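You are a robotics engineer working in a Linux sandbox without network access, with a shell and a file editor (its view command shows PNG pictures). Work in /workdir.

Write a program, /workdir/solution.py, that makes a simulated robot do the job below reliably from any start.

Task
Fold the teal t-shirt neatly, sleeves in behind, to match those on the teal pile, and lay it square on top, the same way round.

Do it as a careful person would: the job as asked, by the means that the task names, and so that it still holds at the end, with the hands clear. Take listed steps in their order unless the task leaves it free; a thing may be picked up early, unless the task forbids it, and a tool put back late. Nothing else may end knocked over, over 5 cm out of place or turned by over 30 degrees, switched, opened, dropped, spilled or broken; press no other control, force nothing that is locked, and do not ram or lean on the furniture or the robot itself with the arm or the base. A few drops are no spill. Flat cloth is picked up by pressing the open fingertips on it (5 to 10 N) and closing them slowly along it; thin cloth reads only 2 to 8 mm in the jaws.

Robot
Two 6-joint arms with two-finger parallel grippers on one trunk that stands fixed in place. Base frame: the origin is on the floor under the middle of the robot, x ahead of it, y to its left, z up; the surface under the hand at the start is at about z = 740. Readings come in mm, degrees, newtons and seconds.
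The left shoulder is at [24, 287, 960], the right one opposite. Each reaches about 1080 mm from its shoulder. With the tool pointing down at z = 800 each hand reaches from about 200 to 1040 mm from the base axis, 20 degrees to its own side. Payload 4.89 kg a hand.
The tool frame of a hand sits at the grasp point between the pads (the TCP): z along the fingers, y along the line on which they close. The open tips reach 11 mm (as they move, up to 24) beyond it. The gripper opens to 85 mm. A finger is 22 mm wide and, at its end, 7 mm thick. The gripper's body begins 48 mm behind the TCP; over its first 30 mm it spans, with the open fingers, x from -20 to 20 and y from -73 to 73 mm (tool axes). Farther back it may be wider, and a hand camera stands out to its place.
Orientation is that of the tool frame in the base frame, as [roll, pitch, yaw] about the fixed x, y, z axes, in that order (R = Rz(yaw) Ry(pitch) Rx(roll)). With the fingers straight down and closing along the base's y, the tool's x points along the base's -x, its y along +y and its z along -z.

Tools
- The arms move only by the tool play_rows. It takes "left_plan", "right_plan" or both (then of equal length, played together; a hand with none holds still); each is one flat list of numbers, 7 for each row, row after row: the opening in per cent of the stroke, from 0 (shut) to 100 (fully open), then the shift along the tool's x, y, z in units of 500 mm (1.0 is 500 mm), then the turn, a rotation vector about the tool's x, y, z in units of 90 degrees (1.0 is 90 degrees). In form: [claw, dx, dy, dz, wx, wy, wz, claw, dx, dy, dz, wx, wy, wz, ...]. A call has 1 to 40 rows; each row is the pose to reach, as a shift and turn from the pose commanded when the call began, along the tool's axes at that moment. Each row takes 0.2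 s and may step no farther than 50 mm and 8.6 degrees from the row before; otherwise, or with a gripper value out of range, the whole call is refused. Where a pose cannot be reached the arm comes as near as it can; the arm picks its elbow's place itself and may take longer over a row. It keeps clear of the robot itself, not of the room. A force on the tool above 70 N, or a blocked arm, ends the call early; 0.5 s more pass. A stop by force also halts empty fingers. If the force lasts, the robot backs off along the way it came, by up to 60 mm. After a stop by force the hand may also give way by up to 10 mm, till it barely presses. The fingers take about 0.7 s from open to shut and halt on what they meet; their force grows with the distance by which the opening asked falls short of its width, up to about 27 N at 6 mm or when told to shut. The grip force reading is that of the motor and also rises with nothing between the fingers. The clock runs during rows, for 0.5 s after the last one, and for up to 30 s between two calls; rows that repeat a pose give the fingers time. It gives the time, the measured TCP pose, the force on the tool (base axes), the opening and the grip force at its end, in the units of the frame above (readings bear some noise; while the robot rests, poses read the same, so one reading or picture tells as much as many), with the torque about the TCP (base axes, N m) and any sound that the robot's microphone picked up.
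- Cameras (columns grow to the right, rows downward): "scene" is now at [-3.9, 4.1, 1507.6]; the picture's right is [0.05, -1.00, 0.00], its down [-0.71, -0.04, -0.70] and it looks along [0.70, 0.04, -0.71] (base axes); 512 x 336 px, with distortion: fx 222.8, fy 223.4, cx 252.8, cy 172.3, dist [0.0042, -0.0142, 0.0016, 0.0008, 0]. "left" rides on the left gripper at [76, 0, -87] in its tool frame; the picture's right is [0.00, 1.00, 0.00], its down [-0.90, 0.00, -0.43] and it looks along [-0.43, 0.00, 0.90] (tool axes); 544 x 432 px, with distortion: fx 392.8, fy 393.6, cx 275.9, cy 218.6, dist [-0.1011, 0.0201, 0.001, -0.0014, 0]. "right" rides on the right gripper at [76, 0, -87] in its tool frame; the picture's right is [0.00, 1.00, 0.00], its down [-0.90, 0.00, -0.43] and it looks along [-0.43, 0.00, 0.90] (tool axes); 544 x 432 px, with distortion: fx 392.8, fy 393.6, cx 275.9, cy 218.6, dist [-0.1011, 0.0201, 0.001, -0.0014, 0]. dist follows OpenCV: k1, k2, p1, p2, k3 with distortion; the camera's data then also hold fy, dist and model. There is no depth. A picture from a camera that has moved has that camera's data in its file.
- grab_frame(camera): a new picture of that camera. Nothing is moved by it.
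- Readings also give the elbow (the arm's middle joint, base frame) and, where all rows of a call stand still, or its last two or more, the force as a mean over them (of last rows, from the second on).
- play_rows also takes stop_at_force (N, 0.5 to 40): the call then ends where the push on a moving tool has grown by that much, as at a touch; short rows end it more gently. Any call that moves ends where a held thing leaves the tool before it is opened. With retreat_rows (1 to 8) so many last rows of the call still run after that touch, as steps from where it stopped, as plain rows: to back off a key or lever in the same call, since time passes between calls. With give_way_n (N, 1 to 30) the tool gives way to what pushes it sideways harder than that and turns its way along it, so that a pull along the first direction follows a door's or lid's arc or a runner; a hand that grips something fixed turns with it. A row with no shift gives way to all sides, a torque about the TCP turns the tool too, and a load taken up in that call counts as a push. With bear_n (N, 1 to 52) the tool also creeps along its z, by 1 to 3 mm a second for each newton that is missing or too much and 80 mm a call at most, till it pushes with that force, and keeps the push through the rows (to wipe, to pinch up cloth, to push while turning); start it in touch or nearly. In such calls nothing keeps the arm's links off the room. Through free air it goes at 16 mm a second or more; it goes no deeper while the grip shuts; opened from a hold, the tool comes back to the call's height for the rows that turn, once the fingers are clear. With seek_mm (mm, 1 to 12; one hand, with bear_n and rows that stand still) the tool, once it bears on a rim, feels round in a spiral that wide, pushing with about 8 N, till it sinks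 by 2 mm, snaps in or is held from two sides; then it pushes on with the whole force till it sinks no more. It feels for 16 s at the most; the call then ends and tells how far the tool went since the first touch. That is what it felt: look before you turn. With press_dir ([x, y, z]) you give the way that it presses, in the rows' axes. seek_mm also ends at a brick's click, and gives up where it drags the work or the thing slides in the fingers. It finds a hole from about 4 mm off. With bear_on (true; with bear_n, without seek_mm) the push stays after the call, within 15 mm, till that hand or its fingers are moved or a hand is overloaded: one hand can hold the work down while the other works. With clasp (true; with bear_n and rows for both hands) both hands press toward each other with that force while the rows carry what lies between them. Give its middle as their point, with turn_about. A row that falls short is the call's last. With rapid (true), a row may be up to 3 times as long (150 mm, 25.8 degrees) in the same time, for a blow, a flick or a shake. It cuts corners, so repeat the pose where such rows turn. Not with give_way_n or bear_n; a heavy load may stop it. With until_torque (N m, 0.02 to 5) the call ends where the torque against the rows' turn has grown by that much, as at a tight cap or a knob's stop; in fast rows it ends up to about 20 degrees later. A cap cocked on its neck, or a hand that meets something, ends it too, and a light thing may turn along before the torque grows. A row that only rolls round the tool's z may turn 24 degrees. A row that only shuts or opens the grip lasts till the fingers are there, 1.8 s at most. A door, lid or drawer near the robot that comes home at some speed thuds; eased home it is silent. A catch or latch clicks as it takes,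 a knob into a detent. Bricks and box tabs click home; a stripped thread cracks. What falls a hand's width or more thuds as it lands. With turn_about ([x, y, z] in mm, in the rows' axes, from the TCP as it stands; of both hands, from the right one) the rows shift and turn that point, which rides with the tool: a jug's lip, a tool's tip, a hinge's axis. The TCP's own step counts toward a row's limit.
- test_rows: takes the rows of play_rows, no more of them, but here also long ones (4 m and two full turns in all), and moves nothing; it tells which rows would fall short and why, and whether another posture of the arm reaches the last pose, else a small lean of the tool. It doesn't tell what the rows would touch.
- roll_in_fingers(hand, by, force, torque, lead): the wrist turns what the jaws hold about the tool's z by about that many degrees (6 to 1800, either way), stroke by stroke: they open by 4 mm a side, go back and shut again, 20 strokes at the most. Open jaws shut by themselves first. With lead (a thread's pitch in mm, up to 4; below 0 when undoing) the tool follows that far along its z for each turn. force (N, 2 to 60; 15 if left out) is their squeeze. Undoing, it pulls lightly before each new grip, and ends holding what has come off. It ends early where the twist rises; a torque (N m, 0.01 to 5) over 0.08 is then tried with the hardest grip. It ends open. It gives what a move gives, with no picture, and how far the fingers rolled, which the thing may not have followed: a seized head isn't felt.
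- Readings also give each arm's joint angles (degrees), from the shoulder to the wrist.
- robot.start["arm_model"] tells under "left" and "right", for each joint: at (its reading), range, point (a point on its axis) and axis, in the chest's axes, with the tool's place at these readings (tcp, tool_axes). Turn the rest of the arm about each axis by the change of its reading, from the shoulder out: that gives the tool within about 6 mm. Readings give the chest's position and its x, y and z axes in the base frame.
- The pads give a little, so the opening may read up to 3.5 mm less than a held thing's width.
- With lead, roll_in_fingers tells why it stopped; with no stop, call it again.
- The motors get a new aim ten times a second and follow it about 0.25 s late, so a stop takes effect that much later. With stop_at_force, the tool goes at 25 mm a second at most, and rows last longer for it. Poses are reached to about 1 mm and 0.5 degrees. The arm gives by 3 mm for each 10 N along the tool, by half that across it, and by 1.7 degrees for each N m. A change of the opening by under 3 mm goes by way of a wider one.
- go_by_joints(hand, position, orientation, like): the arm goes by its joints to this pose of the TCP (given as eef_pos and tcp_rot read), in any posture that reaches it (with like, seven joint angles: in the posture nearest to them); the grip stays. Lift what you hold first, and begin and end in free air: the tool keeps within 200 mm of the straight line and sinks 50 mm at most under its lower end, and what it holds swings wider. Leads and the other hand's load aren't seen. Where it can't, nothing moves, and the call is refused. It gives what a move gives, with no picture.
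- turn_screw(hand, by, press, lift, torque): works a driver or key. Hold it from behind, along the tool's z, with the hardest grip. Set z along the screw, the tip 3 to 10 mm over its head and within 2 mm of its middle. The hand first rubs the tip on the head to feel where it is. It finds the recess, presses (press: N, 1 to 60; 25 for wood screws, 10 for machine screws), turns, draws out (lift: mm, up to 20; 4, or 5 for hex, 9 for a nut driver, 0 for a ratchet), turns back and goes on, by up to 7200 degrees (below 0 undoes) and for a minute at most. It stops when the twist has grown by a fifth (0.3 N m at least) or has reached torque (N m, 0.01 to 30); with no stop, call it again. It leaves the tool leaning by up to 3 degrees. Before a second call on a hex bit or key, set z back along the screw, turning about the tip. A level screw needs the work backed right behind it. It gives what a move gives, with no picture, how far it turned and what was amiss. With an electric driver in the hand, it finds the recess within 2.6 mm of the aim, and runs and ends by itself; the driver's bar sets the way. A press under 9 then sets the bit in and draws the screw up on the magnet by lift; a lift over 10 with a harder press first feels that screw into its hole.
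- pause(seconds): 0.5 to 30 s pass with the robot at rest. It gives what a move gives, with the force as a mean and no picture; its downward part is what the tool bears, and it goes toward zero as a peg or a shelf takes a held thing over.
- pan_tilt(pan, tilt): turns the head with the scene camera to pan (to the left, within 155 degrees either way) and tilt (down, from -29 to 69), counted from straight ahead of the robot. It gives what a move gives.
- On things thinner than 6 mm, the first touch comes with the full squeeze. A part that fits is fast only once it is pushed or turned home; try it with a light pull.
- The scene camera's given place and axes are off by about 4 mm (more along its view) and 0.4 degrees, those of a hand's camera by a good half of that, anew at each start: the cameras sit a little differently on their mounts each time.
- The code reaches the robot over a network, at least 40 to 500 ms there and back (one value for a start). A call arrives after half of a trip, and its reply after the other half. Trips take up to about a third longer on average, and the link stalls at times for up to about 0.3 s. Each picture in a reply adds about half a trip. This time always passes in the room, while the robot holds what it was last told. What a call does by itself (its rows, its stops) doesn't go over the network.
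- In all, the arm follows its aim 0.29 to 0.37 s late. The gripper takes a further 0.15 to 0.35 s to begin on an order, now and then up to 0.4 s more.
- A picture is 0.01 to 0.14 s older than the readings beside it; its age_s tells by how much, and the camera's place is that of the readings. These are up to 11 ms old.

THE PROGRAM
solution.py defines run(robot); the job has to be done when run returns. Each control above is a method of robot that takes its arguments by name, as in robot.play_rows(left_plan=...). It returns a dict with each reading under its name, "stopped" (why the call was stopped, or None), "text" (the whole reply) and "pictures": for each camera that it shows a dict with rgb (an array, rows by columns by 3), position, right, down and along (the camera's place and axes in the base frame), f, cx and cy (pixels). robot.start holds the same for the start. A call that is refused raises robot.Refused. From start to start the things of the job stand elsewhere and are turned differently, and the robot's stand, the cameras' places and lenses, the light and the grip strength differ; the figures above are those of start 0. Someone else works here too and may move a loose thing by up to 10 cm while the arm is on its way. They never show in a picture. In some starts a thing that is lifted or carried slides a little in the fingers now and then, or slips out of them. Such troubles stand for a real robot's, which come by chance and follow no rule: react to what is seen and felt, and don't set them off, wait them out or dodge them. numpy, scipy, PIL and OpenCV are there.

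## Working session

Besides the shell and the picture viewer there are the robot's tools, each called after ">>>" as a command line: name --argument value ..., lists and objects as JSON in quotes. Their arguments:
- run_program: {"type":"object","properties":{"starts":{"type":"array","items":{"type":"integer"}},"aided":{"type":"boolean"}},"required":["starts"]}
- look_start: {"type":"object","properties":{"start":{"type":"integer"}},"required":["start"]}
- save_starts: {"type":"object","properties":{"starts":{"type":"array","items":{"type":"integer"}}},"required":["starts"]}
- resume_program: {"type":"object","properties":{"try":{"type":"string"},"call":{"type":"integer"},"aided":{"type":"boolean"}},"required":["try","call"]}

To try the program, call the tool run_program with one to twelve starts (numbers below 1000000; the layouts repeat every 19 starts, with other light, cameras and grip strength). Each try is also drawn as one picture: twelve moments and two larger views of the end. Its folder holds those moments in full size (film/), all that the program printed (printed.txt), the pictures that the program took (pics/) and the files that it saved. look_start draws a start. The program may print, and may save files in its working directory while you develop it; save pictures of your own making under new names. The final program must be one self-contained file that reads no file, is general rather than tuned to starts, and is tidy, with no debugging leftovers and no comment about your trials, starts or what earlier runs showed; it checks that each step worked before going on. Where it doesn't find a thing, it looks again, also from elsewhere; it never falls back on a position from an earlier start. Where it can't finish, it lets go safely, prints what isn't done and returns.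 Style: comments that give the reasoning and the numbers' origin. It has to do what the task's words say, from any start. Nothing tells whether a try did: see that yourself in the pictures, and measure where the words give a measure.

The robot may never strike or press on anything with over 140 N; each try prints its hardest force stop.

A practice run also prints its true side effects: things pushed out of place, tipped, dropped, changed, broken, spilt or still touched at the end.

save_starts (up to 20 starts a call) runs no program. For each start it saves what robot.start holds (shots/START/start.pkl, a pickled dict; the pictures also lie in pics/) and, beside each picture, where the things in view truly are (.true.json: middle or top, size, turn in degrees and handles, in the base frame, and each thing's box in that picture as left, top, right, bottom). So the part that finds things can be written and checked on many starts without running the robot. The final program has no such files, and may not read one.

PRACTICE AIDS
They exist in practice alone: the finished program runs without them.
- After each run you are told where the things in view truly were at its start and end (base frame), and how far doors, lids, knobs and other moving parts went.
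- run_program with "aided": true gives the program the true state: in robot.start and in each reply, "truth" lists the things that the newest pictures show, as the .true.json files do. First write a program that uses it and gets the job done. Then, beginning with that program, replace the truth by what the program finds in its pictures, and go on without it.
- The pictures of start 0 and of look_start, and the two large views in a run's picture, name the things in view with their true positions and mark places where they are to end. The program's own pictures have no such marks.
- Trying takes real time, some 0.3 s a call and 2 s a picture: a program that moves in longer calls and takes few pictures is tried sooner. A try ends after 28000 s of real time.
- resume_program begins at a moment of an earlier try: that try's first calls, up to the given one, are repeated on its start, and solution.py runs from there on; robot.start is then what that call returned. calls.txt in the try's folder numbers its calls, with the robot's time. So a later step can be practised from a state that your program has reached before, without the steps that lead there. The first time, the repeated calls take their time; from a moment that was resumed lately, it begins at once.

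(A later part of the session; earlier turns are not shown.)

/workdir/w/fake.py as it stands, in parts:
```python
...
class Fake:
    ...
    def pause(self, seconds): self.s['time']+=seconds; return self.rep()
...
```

View /workdir/w/a.png

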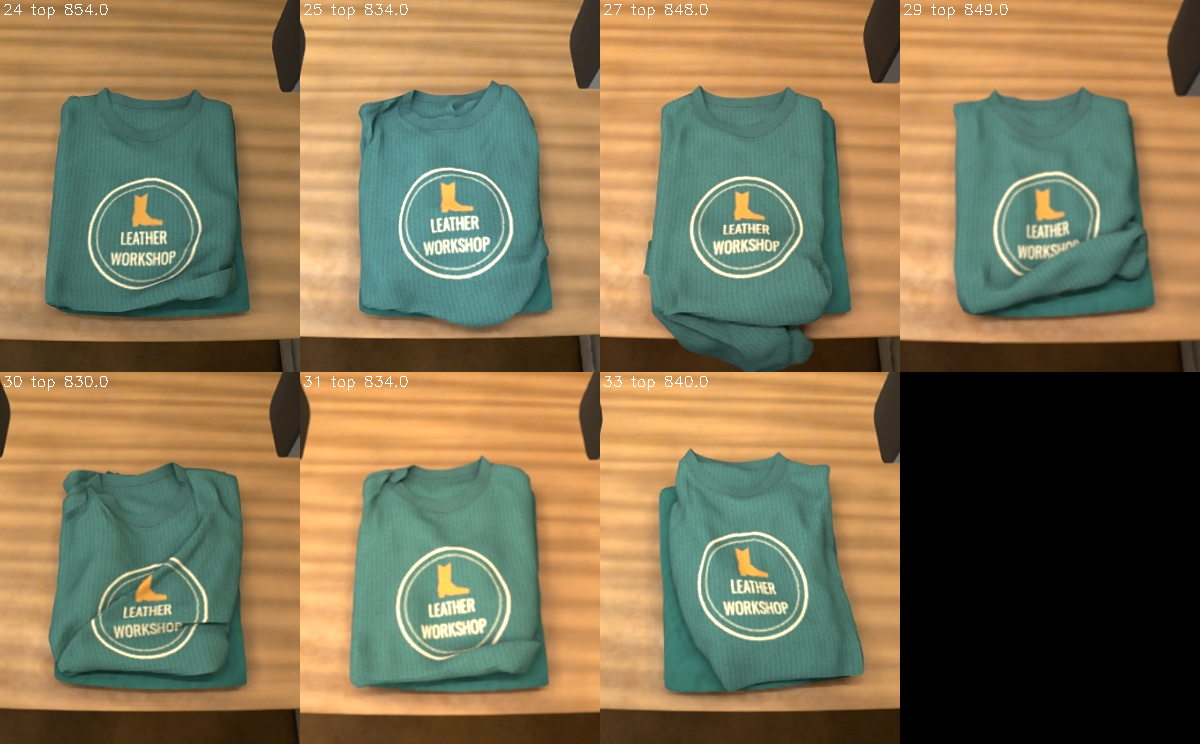

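```bash
cd /workdir; for k in 24 25 27 29 30 31 33; do echo -n "$k "; sed -n '/half/,$p' runs/009_start$k/log.txt | grep "shut\|again\|let go" | sed 's/array(\[[^]]*\]), //g; s/\[[0-9]* t=[0-9]* r=[0-9]*\]//' | head -4 | tr '\n' ' '; echo; done; cp solution.py w/sol_009.py; cat > solution.py <<'EOF'
import time
def run(robot):
    print("begin", round(time.time()) % 10000)
    robot.pause(seconds=15)
    print("end", round(time.time()) % 10000)
EOF
nproc; uptime; which gcc g++ cc clang; python3 -c "import numba" ; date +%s
```

```text
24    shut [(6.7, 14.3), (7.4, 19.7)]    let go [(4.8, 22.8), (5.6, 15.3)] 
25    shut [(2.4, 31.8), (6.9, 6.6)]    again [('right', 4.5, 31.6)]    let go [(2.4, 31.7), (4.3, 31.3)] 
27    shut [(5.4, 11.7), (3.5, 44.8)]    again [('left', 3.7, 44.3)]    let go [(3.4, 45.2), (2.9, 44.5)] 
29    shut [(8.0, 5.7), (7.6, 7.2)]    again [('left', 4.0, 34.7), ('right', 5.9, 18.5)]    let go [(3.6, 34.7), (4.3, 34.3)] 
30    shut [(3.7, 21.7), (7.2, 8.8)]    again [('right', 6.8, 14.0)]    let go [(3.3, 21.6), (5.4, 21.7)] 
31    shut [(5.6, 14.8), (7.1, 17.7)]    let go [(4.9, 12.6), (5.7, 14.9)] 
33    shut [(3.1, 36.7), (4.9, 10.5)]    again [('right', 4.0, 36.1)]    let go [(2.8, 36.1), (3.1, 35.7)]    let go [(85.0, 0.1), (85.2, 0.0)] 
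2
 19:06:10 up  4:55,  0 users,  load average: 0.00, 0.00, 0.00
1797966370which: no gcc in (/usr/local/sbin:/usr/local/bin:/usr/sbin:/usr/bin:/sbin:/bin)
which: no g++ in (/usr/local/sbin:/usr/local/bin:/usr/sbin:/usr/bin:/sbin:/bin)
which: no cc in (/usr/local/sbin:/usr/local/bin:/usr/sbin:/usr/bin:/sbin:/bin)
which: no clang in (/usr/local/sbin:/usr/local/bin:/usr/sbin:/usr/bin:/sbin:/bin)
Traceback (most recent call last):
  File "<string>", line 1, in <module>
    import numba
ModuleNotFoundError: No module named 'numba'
```

>>> resume_program --try "009_start24" --call 3

```text
start 24: the program ran to its end; ended at 20 s after 1 calls; force stops 0; side effects: none; picture: runs/010_start24/film.png
truly, at the start (base frame, mm): teal t-shirt middle [837.0, -22.0, 761.0], its own corners (two of the hem, then the upper outer ends) [[675.0, -111.0, 742.0], [697.0, -167.0, 742.0], [916.0, -54.0, 786.0], [767.0, -50.0, 767.0]], the middle of its top edge [890.0, 144.0, 767.0], 24% lying open; folded teal t-shirt middle [799.0, -488.0, 769.0], turned -90.0 degrees; folded teal t-shirt middle [817.0, -496.0, 749.0], turned -92.0 degrees
truly, at the end (base frame, mm): teal t-shirt middle [837.0, -22.0, 761.0], its own corners (two of the hem, then the upper outer ends) [[675.0, -111.0, 742.0], [697.0, -167.0, 742.0], [916.0, -54.0, 786.0], [767.0, -50.0, 767.0]], the middle of its top edge [890.0, 144.0, 767.0], 24% lying open
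begin 6502
end 6515
```

>>> resume_program --try "009_start25" --call 3

```text
start 25: the program ran to its end; ended at 19 s after 1 calls; force stops 0; side effects: none; picture: runs/011_start25/film.png
truly, at the start (base frame, mm): teal t-shirt middle [831.0, -27.0, 761.0], its own corners (two of the hem, then the upper outer ends) [[738.0, -186.0, 742.0], [785.0, -223.0, 742.0], [915.0, -13.0, 786.0], [785.0, -87.0, 767.0]], the middle of its top edge [791.0, 143.0, 767.0], 24% lying open; folded teal t-shirt middle [819.0, -488.0, 769.0], turned -89.0 degrees; folded teal t-shirt middle [837.0, -496.0, 749.0], turned -92.0 degrees
truly, at the end (base frame, mm): teal t-shirt middle [831.0, -27.0, 761.0], its own corners (two of the hem, then the upper outer ends) [[738.0, -186.0, 742.0], [785.0, -223.0, 742.0], [915.0, -13.0, 786.0], [785.0, -87.0, 767.0]], the middle of its top edge [791.0, 143.0, 767.0], 24% lying open
begin 6580
end 6594
```

```bash
cd /workdir && cat src/core.py
```

```text
import itertools

import numpy as np
import cv2
from scipy import ndimage, optimize
from scipy.spatial.transform import Rotation as Rot

HANDS = ("left", "right")
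SIDE = {"left": 1.0, "right": -1.0}
OTHER = {"left": "right", "right": "left"}
TABLE = 740.0


class Setback(Exception):
    """A step did not work; the job looks again and goes on from what it sees."""


def unit(v):
    v = np.asarray(v, float)
    return v / np.linalg.norm(v)


def heading(v):
    return float(np.degrees(np.arctan2(v[1], v[0])))


def along(deg):
    return np.array([np.cos(np.radians(deg)), np.sin(np.radians(deg))])


def wrap(deg, period=360.0):
    return (deg + period / 2) % period - period / 2


# ---------------------------------------------------------------- arm geometry
def turn_matrix(degrees):
    return cv2.Rodrigues(np.radians(np.asarray(degrees, float)))[0]


def axes(pose):
    """The tool's x, y and z, as columns."""
    return turn_matrix([pose[5], -pose[4], 0]) @ turn_matrix([0, 0, pose[3]]) * [-1, 1, -1]


def pose_of(position, frame):
    z = frame[:, 2]
    flat = np.hypot(z[0], z[1])
    lean = np.degrees(np.arctan2(flat, -z[2])) * z[:2] / max(flat, 1e-9)
    x = turn_matrix([lean[1], -lean[0], 0]).T @ frame[:, 0]
    return np.array([*position, heading(-x), *lean])


def turn_between(a, b):
    """The rotation vector (radians, in a's axes) that takes frame a to frame b."""
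    return Rot.from_matrix(a.T @ b).as_rotvec()


def base(hand):
    return np.array([60.0, 420.0 * SIDE[hand], 960.0])


def cross(a, b):
    return np.array([a[1] * b[2] - a[2] * b[1], a[2] * b[0] - a[0] * b[2], a[0] * b[1] - a[1] * b[0]])


class Arm:
    """Where an arm's joints are when its tool is at a pose."""

    def __init__(self, hand, pose):
        frame = axes(pose)
        self.x, self.z = frame[:, 0], frame[:, 2]
        self.tcp, self.root = np.asarray(pose[:3], float), base(hand)
        self.centre = self.tcp - 242 * self.z
        rel = self.centre - self.root
        pan = np.arctan2(rel[1], rel[0]) + SIDE[hand] * np.arcsin(min(1.0, 134.5 / np.hypot(rel[0], rel[1])))
        self.pan = np.degrees(pan)
        self.ahead = np.array([np.cos(pan), np.sin(pan), 0])
        normal = np.array([-np.sin(pan), np.cos(pan), 0])
        self.inward = -SIDE[hand] * normal
        self.link = unit(cross(self.z, normal))
        self.wrist = self.centre - 100 * self.link - 134.5 * self.inward
        self.span = np.linalg.norm(self.wrist - self.root)
        self.roll = np.degrees(np.arctan2(self.x @ cross(self.z, self.link), -self.x @ self.link))

    def balls(self):
        """Balls (x, y, z, radius) that cover the arm, the gripper and its camera."""
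        rel, side, z, tcp = self.wrist - self.root, self.inward, self.z, self.tcp
        rise = np.arctan2(rel[2], rel @ self.ahead)
        rise += np.arccos(np.clip((self.span ** 2 + 425 ** 2 - 392 ** 2) / (2 * 425 * self.span), -1, 1))
        elbow = self.root + 425 * (np.cos(rise) * self.ahead + [0, 0, np.sin(rise)])
        bend = self.wrist + 134.5 * side
        links = [(self.root + 138 * side, elbow + 138 * side, 58), (elbow, elbow + 138 * side, 62),
                 (elbow, self.wrist, 45), (self.wrist - 15 * side, bend, 44),
                 (bend - 15 * self.link, self.centre, 44), (self.centre - 15 * z, tcp - 95 * z, 44),
                 (tcp - 60 * z, tcp - 50 * z, 48), (tcp - 20 * z, tcp, 18),
                 (tcp - 95 * z, tcp + 76 * self.x - 87 * z, 20)]
        return np.vstack([np.linspace([*a, r], [*b, r], 2 + int(np.linalg.norm(b - a) // 35)) for a, b, r in links])


def gap_between(balls_a, balls_b):
    apart = np.linalg.norm(balls_a[:, None, :3] - balls_b[None, :, :3], axis=2)
    return float((apart - balls_a[:, None, 3] - balls_b[None, :, 3]).min())


SPAN = 798.0


def gap_of(poses):
    return gap_between(*(Arm(h, poses[h]).balls() for h in HANDS))


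def bearing(hand, point):
    return heading(np.asarray(point[:2]) - base(hand)[:2])


TIP = 20.0


def tip_of(pose):
    return np.asarray(pose[:3], float) + TIP * axes(pose)[:, 2]


def pose_at(tip, yaw, lean):
    pose = np.array([*tip, yaw, *lean], float)
    pose[:3] -= TIP * axes(pose)[:, 2]
    return pose


def carry_pose(hand, tip, yaw, least=0.0, skew=0.0):
    """The pose with the fingertips at this point, leaning outward no more than the reach asks for; or None."""
    out = along(bearing(hand, tip) - SIDE[hand] * skew)
    spans = []
    for lean in np.arange(least, 97.0, 3.0):
        pose = pose_at(tip, yaw, lean * out)
        spans.append((Arm(hand, pose).span, pose))
        if spans[-1][0] <= SPAN - 12:
            return pose
    span, pose = min(spans, key=lambda s: s[0])
    return pose if span <= SPAN else None


def nearest_pose(hand, tip, yaw, least=0.0):
    """The same, but drawn in toward the arm's base where the point is out of reach."""
    inward = np.array([*-along(bearing(hand, tip)), 0])
    for back in np.arange(0.0, 600.0, 8.0):
        pose = carry_pose(hand, np.asarray(tip) + back * inward, yaw, least)
        if pose is not None:
            return pose
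    raise Setback("a place is out of reach")


def tip_depth(opening):
    """How far the tips reach beyond the TCP at this opening (mm)."""
    return 24.0 - 13.0 * (opening / 85.0) ** 2.3


def pinch_poses(hand, xy, closing, opening, floor=TABLE, slack=90, turn=0.0):
    """Poses with both tips on the floor at xy, closing near the heading `closing`; best first."""
    found = []
    for off in sorted(np.arange(-slack, slack + 1, 10), key=abs):
        first = bearing(hand, xy) + wrap(closing + off - 90 - bearing(hand, xy), 180)
        for yaw in (first, first - 180 * np.sign(first - bearing(hand, xy))):
            out = along(first)
            for lean in np.arange(0.0, 41.0 if yaw == first else 61.0, 4.0):
                s, c = np.sin(np.radians(lean)), np.cos(np.radians(lean))
                depth = tip_depth(opening)
                pose = np.array([*(np.asarray(xy) - out * (depth * s - 11 * c * min(1, lean / 12))),
                                 floor + depth * c + 11 * s, yaw, *(lean * out)])
                arm = Arm(hand, pose)
                if arm.span <= SPAN and abs(arm.roll) < 160:
                    later = abs(arm.roll + turn)
                    found.append((abs(off) + 0.6 * lean + 0.15 * later + 2 * max(0, later - 115), pose))
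                    break
        if found and abs(off) > min(f[0] for f in found) + 20:
            break
    return sorted(found, key=lambda f: f[0])


def backed(pose, by):
    out = np.array(pose, float)
    out[:3] -= by * axes(pose)[:, 2]
    return out


# ---------------------------------------------------------------- motion
class Arms:
    def __init__(self, robot):
        self.robot = robot
        self.now = dict(robot.start)
        self.blue = {}
        self.opening = {h: float(self.now[h + "_gripper_width"]) for h in HANDS}
        self.opening = {h: (0.0 if w < 15 else min(w, 85.0)) for h, w in self.opening.items()}

    def note(self, reply):
        self.now.update(reply)
        LOG.reply(reply)
        return reply

    def pose(self, hand):
        rotation = Rot.from_euler("xyz", self.now[hand + "_tcp_rot"], degrees=True)
        pose = pose_of(self.now[hand + "_eef_pos"], rotation.as_matrix())
        arm = Arm(hand, pose)
        about = arm.pan + arm.roll
        pose[3] = about + wrap(pose[3] - about)
        return pose

    def width(self, hand):
        return float(self.now[hand + "_gripper_width"])

    def force(self, hand):
        return np.array(self.now[hand + "_contact_force"], float)

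    def play(self, rows, **options):
        """rows: hand -> list of (pose, opening)."""
        count = len(next(iter(rows.values())))
        for first in range(0, count, 40):
            plans = {}
            for hand, path in rows.items():
                here = self.pose(hand)
                frame = axes(here)
                plan = []
                for pose, opening in path[first:first + 40]:
                    plan += [opening / 0.85, *((pose[:3] - here[:3]) @ frame / 500),
                             *(turn_between(frame, axes(pose)) / (np.pi / 2))]
                    self.opening[hand] = opening
                plans[hand + "_plan"] = [float(min(v, 100.0)) for v in plan]
            reply = self.note(self.robot.play_rows(**plans, **options))
            if reply["stopped"]:
                break
        return reply

    def tip(self, hand):
        return tip_of(self.pose(hand))

    def grip_force(self, hand):
        return float(self.now[hand + "_grasp_force"])

    def plan(self, hands=HANDS):
        return Plan(self, hands)

    def picture(self, camera):
        pic = dict(self.note(self.robot.grab_frame(camera=camera))["pictures"][camera])
        pic["rgb"] = np.ascontiguousarray(pic["rgb"], "u1")
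        pic["free"] = unhidden(camera, pic, {h: self.pose(h) for h in HANDS}, self.now.get(camera + "_gripper_width"))
        green, blue = hues(pic["rgb"])
        sure = (green > 0.13) & (pic["free"] > 0)
        if camera not in self.blue and sure.sum() > 500:
            self.blue[camera] = float(np.median(blue[sure]))
        pic["teal"] = (green > 0.05) & (blue < self.blue.get(camera, 0.0) + 0.045)
        return pic


class Plan:
    """Rows for one or both hands, put together leg by leg and then played."""

    def __init__(self, arms, hands):
        self.arms = arms
        self.at = {h: arms.pose(h) for h in hands}
        self.opening = {h: arms.opening[h] for h in hands}
        self.rows = {h: [] for h in hands}

    def wait(self, rows):
        for hand in self.rows:
            self.rows[hand] += [(self.at[hand], self.opening[hand])] * rows
        return self

    def grip(self, opening, hands=HANDS):
        """The opening for the rows that follow."""
        self.opening.update({h: opening for h in hands if h in self.rows})
        return self

    def to(self, *stations, step=46.0, ease=0):
        """Pass stations (hand -> pose) together; `ease` rows at each end gather and lose speed."""
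        ways = {}
        for hand, pose in self.at.items():
            way = [pose]
            for station in stations:
                way.append(np.asarray(station.get(hand, way[-1]), float))
            ways[hand] = np.array(way)
        cost = np.full(len(stations), 1e-6)
        for way in ways.values():
            for k in range(len(stations)):
                frames = [axes(p) for p in np.linspace(way[k], way[k + 1], 7)]
                spin = 6 * max(np.degrees(np.linalg.norm(turn_between(a, b))) for a, b in zip(frames, frames[1:]))
                cost[k] = max(cost[k], np.linalg.norm(way[k + 1, :3] - way[k, :3]) / step, spin / 8.0)
        marks = np.r_[0, np.cumsum(cost)]
        count = int(np.ceil(marks[-1])) + ease
        speed = np.minimum(1, np.minimum(np.arange(1, count + 1), np.arange(count, 0, -1)) / (ease + 1))
        times = np.cumsum(speed) * marks[-1] / speed.sum()
        for hand, way in ways.items():
            poses = np.array([np.interp(times, marks, way[:, i]) for i in range(6)]).T
            for pose in poses:
                arm = Arm(hand, pose)
                pose[:3] -= max(0.0, arm.span - SPAN - 8) * unit(arm.wrist - arm.root)
            self.rows[hand] += [(p, self.opening[hand]) for p in poses]
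            self.at[hand] = way[-1]
        return self

    def back(self, by, hands=HANDS, **how):
        return self.to({h: backed(p, by) for h, p in self.at.items() if h in hands}, **how)

    def play(self, **options):
        reply = self.arms.play(self.rows, **options)
        if "stop_at_force" in options or "bear_n" in options:
            return reply
        if reply["stopped"]:
            raise Setback("a move was stopped: " + reply["stopped"][:120])
        for hand, pose in self.at.items():
            if np.linalg.norm(self.arms.pose(hand)[:3] - pose[:3]) > 25:
                LOG.say("SHORT", hand, pose, self.arms.pose(hand), [l for l in reply["text"].split("\n") if "reach" in l or "short" in l])
                raise Setback("the %s hand fell short" % hand)
        return reply


# ---------------------------------------------------------------- pictures
CELL = 2.5
MAP_X, MAP_Y = (450.0, 1350.0), (-850.0, 1000.0)
GRID = np.stack(np.meshgrid(np.arange(MAP_X[1], MAP_X[0], -CELL), np.arange(MAP_Y[1], MAP_Y[0], -CELL),
                            indexing="ij"), -1)


def to_xy(col_row):
    col_row = np.asarray(col_row, float)
    return np.stack([MAP_X[1] - CELL * col_row[..., 1], MAP_Y[1] - CELL * col_row[..., 0]], -1)


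def to_cell(xy):
    xy = np.asarray(xy, float)
    return np.stack([(MAP_Y[1] - xy[..., 1]) / CELL, (MAP_X[1] - xy[..., 0]) / CELL], -1)


def project(pic, points):
    rel = np.asarray(points, float) - pic["position"]
    depth = rel @ np.asarray(pic["along"])
    safe = np.maximum(depth, 1.0)
    x, y = rel @ np.asarray(pic["right"]) / safe, rel @ np.asarray(pic["down"]) / safe
    k1, k2, p1, p2, k3 = pic.get("dist", np.zeros(5))
    r2 = x * x + y * y
    gain = 1 + r2 * (k1 + r2 * (k2 + r2 * k3))
    u = pic["cx"] + pic["f"] * (x * gain + 2 * p1 * x * y + p2 * (r2 + 2 * x * x))
    v = pic["cy"] + pic.get("fy", pic["f"]) * (y * gain + p1 * (r2 + 2 * y * y) + 2 * p2 * x * y)
    behind = (depth <= 1) | (r2 > 2.5)
    return np.where(behind, -999, u).astype("f4"), np.where(behind, -999, v).astype("f4")


def hues(rgb):
    """Green against red and blue against green, each free of brightness."""
    rgb = cv2.GaussianBlur(np.asarray(rgb, "f4"), (0, 0), 0.7)
    r, g, b = rgb[..., 0], rgb[..., 1], rgb[..., 2]
    return (g - r) / (g + r + 12), (b - g) / (b + g + 12)


def unhidden(camera, pic, poses, opening):
    """The part of a picture that shows neither an arm nor the camera's own fingers."""
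    free = np.ones(pic["rgb"].shape[:2], "u1")
    free[[0, 1, -2, -1]] = 0
    free[:, [0, 1, -2, -1]] = 0
    for hand in HANDS:
        if hand == camera:
            shift = (85 - opening) * 1.7
            finger = np.array([(0, 355), (85, 262), (148 + shift, 255), (152 + shift, 325), (112 + shift, 432), (0, 432)])
            finger[1, 0] += shift
            cv2.fillPoly(free, [finger.astype("i4"), (finger * [-1, 1] + [550, 0]).astype("i4")], 0)
            continue
        balls = Arm(hand, poses[hand]).balls()
        for ball in balls:
            ray = ball[:3] - pic["position"]
            if ray @ pic["along"] < 0.3 * np.linalg.norm(ray):
                continue
            across = unit(cross(ray, pic["right"]))
            rim = along(np.arange(0, 360, 30.0)).T @ np.array([across, unit(cross(ray, across))])
            u, v = project(pic, ball[:3] + rim * (ball[3] * 1.15 + 8))
            if (u > -999).sum() > 2:
                cv2.fillConvexPoly(free, cv2.convexHull(np.c_[u, v][u > -999].astype("i4")), 0)
    return free


def from_above(pics, height):
    """Merge pictures into one top view of the plane at this height: colours, teal cells, cells seen."""
    points = np.dstack([GRID, np.full(GRID.shape[:2], height)]).astype("f4")
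    view, best = np.zeros((*GRID.shape[:2], 3), "u1"), np.zeros(GRID.shape[:2])
    cloth = np.zeros(GRID.shape[:2], bool)
    for pic in pics:
        u, v = project(pic, points)
        rel = pic["position"] - points
        worth = pic["f"] * rel[..., 2] / np.sum(rel ** 2, -1) * cv2.remap(pic["free"], u, v, cv2.INTER_NEAREST)
        better = worth > best
        view[better] = cv2.remap(pic["rgb"], u, v, cv2.INTER_LINEAR)[better]
        cloth[better] = cv2.remap(pic["teal"] * np.uint8(255), u, v, cv2.INTER_LINEAR)[better] > 127
        best[better] = worth[better]
    return view, cloth, best > 0


def outline(mask):
    contours = cv2.findContours(mask.astype("u1"), cv2.RETR_EXTERNAL, cv2.CHAIN_APPROX_NONE)[0]
    return to_xy(max(contours, key=cv2.contourArea)[:, 0])


def blobs(mask, least_area):
    mask = cv2.morphologyEx(mask.astype("u1"), cv2.MORPH_OPEN, np.ones((3, 3), "u1"))
    mask = ndimage.binary_fill_holes(cv2.morphologyEx(mask, cv2.MORPH_CLOSE, np.ones((3, 3), "u1")))
    labels, count = ndimage.label(mask)
    found = [labels == k for k in range(1, count + 1) if (labels == k).sum() * CELL ** 2 > least_area]
    return sorted(found, key=lambda m: -m.sum())
```

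```bash
cd /workdir && cat src/see.py src/log.py build.sh
```

```text
def ring_kernel(inner, outer, cell):
    radius = cell * np.hypot(*np.mgrid[-45:46, -45:46])
    ring = (radius >= inner) & (radius <= outer)
    return (ring / ring.sum()).astype("f4")


def ink_of(view, cloth):
    """How much each cell inside the cloth's outline is paler than teal (0 to 1)."""
    body = ndimage.binary_fill_holes(cv2.morphologyEx(cloth.astype("u1"), cv2.MORPH_CLOSE, np.ones((5, 5), "u1")))
    body = cv2.erode(body.astype("u1"), np.ones((5, 5), "u1"))
    return (np.clip((0.14 - hues(view)[0]) / 0.12, 0, 1) * body).astype("f4")


def print_scores(view, cloth, cell=CELL):
    """For each cell, how well the print's pale ring fits round it."""
    ink = ink_of(view, cloth)
    return cv2.filter2D(ink, -1, ring_kernel(68, 84, cell) - ring_kernel(92, 106, cell),
                        borderType=cv2.BORDER_CONSTANT)


def peak(scores):
    """The highest score and its place (column, row), between cells."""
    row, col = np.unravel_index(np.argmax(scores), scores.shape)
    rows, cols = np.mgrid[:scores.shape[0], :scores.shape[1]]
    weight = np.maximum(scores - 0.75 * scores[row, col], 0) * (np.hypot(rows - row, cols - col) < 8) + 1e-12
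    return float(scores[row, col]), np.array([(cols * weight).sum(), (rows * weight).sum()]) / weight.sum()


def sample(image, points):
    cells = to_cell(points)
    return ndimage.map_coordinates(np.asarray(image, "f4"), [cells[..., 1], cells[..., 0]], order=1)


class Frame:
    """A place and a heading on the table: u points to the collar, v to the left of that."""

    def __init__(self, origin, yaw):
        self.origin, self.yaw = np.asarray(origin, float), float(yaw)
        self.basis = np.array([along(yaw), along(yaw + 90)])

    def at(self, u, v):
        return self.origin + np.stack(np.broadcast_arrays(u, v), -1) @ self.basis

    def of(self, points):
        return (np.asarray(points) - self.origin) @ self.basis.T


def find_pile(view, cloth, where):
    """The top shirt of the pile: its print gives the place, its three straight edges the exact pose."""
    score, cell = peak(print_scores(view, cloth) * where)
    if score < 0.15:
        return None
    middle = to_xy(cell)
    solid = cv2.GaussianBlur(ndimage.binary_fill_holes(cloth).astype("f4"), (0, 0), 1.5)
    down, over = np.linspace(-160, 90, 14), np.linspace(-110, 110, 10)

    def misfit(guess):
        frame = Frame(guess[:2], guess[2])
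        total = 0
        for gap, sign in ((-5, -1), (5, 1)):
            rim = np.vstack([frame.at(down, 136 + gap), frame.at(down, -136 - gap), frame.at(-182 - gap, over)])
            total += sign * sample(solid, rim).mean()
        return total + 2e-4 * np.sum((frame.at(-PRINT_BACK, 0) - middle) ** 2)

    first = min((np.r_[middle + PRINT_BACK * along(yaw), yaw] for yaw in range(-44, 45, 2)), key=misfit)
    best = optimize.minimize(misfit, first, method="Nelder-Mead",
                             options={"initial_simplex": first + np.vstack([np.zeros(3), np.diag([4, 4, 1.5])]), "xatol": 0.2})
    return Frame(best.x[:2], best.x[2]) if best.fun < -0.25 else None


PRINT_BACK = 68.0


def corners(mask):
    """The outline's sharp outward corners, each with the straight edge that leaves it on either side."""
    rim = outline(mask)
    poly = cv2.approxPolyDP(rim.astype("f4")[:, None], 13.0, True)[:, 0].astype(float)
    if np.sum(poly[:, 0] * np.roll(poly[:, 1], -1) - poly[:, 1] * np.roll(poly[:, 0], -1)) < 0:
        rim = rim[::-1]
    found = []
    for point in poly:
        ring = np.roll(rim, -np.argmin(np.linalg.norm(rim - point, axis=1)), axis=0)
        legs, edges = [], []
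        for sense, way in ((-1, ring[::-1]), (1, ring)):
            far = np.linalg.norm(way - point, axis=1)
            legs.append(unit(way[np.argmax(far > 80)] - point) if far.max() > 80 else np.ones(2))
            last = 1
            for end in range(20, len(way) // 2, 3):
                chord = unit(way[end] - point)
                if np.abs((way[:end] - point) @ [-chord[1], chord[0]]).max() > 14 + 0.03 * far[end]:
                    break
                last = end if far[end] > far[last] else last
            beyond = way[(last + 40) % len(way)] - way[last]
            edges.append({"length": far[last], "end": way[last],
                          "bend": sense * wrap(heading(beyond) - heading(way[last] - point))})
        angle = (heading(legs[0]) - heading(legs[1])) % 360
        if 28 < angle < 118:
            found.append({"at": point, "out": -unit(legs[0] + legs[1]), "angle": angle, "edges": edges,
                          "run": min(e["length"] for e in edges)})
    return sorted(found, key=lambda c: -c["run"])


def tip_near(mask, point, inset):
    """A place `inset` inside the cloth's tip next to this point, and the way that the tip points."""
    cells = GRID[mask]
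    near = cells[np.linalg.norm(cells - point, axis=1) < 90]
    out = unit(point - near.mean(0))
    reach = near @ out
    return near[reach > reach.max() - 8].mean(0) - out * (inset - 4), out


def hem_pair(mask, held):
    """Both hem corners: a straight edge as long as the hem, between two outward turns.

    A corner that was just held lies drawn out to a point, and the hem beside it may be gathered.
    """
    for corner in corners(mask):
        for edge in corner["edges"]:
            square = corner["angle"] > 70 and edge["bend"] > 55
            if near_any(corner["at"], held):
                fits = corner["angle"] < 70 and edge["bend"] > 30 and edge["length"] > 400
            elif near_any(edge["end"], held):
                fits = square and edge["length"] > 365
            else:
                fits = square and edge["length"] > 400 and corner["run"] > 200
            if fits and edge["length"] < 500:
                return corner["at"], edge["end"]
    return None


def near_any(point, others):
    return any(np.linalg.norm(point - other) < 80 for other in others)


def fit_line(u, v):
    """v as a straight function of u, unswayed by a few stray points; and the typical miss."""
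    keep = np.ones(len(u), bool)
    for _ in range(4):
        line = np.polyfit(u[keep], v[keep], 1)
        miss = np.abs(np.polyval(line, u) - v)
        keep = miss <= max(3.0, np.percentile(miss, 70))
    return line, float(np.percentile(miss, 85))


def edge_from(mask, start, direction, most=700):
    """How far the cloth goes on from `start` in a direction."""
    steps = np.arange(0.0, most)
    return float(steps[np.argmax(sample(mask, start + steps[:, None] * direction) < 0.5)])


def long_shape(view, mask):
    """The shirt as it lies print up: a frame at the print along its side edges, its length and its width."""
    score, cell = peak(print_scores(view, mask))
    if score < 0.15:
        return None
    middle, cells = to_xy(cell), GRID[mask]
    yaw = max(np.arange(0, 360, 3), key=lambda a: (middle - cells[::7]).dot(along(a)).clip(100).mean())
    frame = Frame(middle, yaw)
    for _ in range(3):
        hem = np.median([edge_from(mask, frame.at(0, v), -frame.basis[0]) for v in (-90, 0, 90)])
        if hem < 330:
            return None
        u = np.linspace(-hem + 45, -110, 16)
        sides = [fit_line(u, np.array([s * edge_from(mask, frame.at(q, 0), s * frame.basis[1]) for q in u]))
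                 for s in (1, -1)]
        slope = (sides[0][0][0] + sides[1][0][0]) / 2
        frame = Frame(middle, frame.yaw + np.degrees(np.arctan(slope)))
    top = np.percentile(frame.of(cells)[:, 0], 99.8)
    left, right = (np.polyval(line, -250) for line, _ in sides)
    return {"frame": frame, "top": top, "hem": hem, "left": left, "right": right, "width": left - right,
            "rough": max(miss for _, miss in sides), "taper": sides[0][0][0] - sides[1][0][0]}


def short_shape(view, mask, yaw):
    """The shirt folded in half: a frame at the print, square to the fold, and how far the cloth goes either way."""
    score, cell = peak(print_scores(view, mask))
    if score < 0.15:
        return None
    frame, v = Frame(to_xy(cell), yaw), np.linspace(-160, 160, 17)
    for _ in range(2):
        line, rough = fit_line(v, np.array([edge_from(mask, frame.at(0, q), -frame.basis[0]) for q in v]))
        frame = Frame(frame.origin, frame.yaw + np.degrees(np.arctan(line[0])))
    top = np.median([edge_from(mask, frame.at(0, q), frame.basis[0]) for q in np.linspace(-75, 75, 7)])
    width = sum(edge_from(mask, frame.at(-70, 0), s * frame.basis[1]) for s in (1, -1))
    return {"frame": frame, "top": top, "fold": line[1], "rough": rough, "width": width}
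import os, time, pickle, json
class Log:
    def __init__(self):
        self.f = None; self.t0 = time.time(); self.n = 0; self.calls = 0; self.truth = None; self.piles = {}; self.t = 0
    def say(self, *a):
        if self.f is None: self.f = open("log.txt", "w")
        np.set_printoptions(precision=1, suppress=True, linewidth=200)
        print(f"[{self.calls} t={self.t:.0f} r={time.time()-self.t0:.0f}]", *a, file=self.f, flush=True)
    def reply(self, r):
        self.calls += 1; self.t = r.get("time", self.t)
        for t in r.get("truth") or []:
            if t["name"] == "teal t-shirt": self.truth = t
            else:
                key = t["centre"][2] > 760; val = (t["centre"], t["yaw"])
                if self.piles.get(key) != val: self.piles[key] = val; self.say("   true pile", val)
        with open("replies.txt", "a") as f:
            f.write(f"--- {self.calls}\n" + "\n".join(l for l in r["text"].split("\n") if not any(k in l for k in ("elbow", "chest", "head pan", "allow", "wrist_torque"))) + "\n")
        if r.get("stopped"): self.say("stopped:", r["stopped"][:110])
    def true(self):
        t = self.truth
        if t: self.say("   true", t["own_corners"], "neck", t["neck"], "open", t["lies_open"], "top", t["top_z"], "box", t["corners"])
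    def image(self, tag, rgb, marks=(), lines=()):
        im = np.ascontiguousarray(rgb[:, :, ::-1]).copy()
        for l in lines: cv2.polylines(im, [to_cell(l).round().astype("i4")], True, (255, 255, 255), 1)
        for m in marks: cv2.circle(im, tuple(int(v) for v in to_cell(np.array(m[:2]))), 4, (0, 0, 255), 1)
        if self.truth and im.shape[:2] == GRID.shape[:2]:
            for m, c in zip(self.truth["own_corners"] + [self.truth["neck"]], "HhSsN"):
                cv2.putText(im, c, tuple(int(v) for v in to_cell(np.array(m[:2])) + [-4, 4]), 0, .4, (0, 255, 255), 1)
        self.n += 1
        cv2.imwrite(f"v{self.n:02d}_{tag}.png", im)
    def keep(self, tag, obj):
        pickle.dump((obj, self.truth), open(f"d{self.calls:03d}_{tag}.pkl", "wb"))
LOG = Log()
def START(): return int(os.getcwd().split("start")[-1].split("_")[0])

def run(robot):
    try: main(robot)
    except Exception:
        import traceback
        LOG.say(traceback.format_exc()); print("EXC", traceback.format_exc().splitlines()[-1][:80])
    LOG.say("end")
#!/bin/bash
cd /workdir/src; cat core.py see.py log.py "$@" > ../solution.py; python3 -c "import ast;ast.parse(open('/workdir/solution.py').read())"
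```

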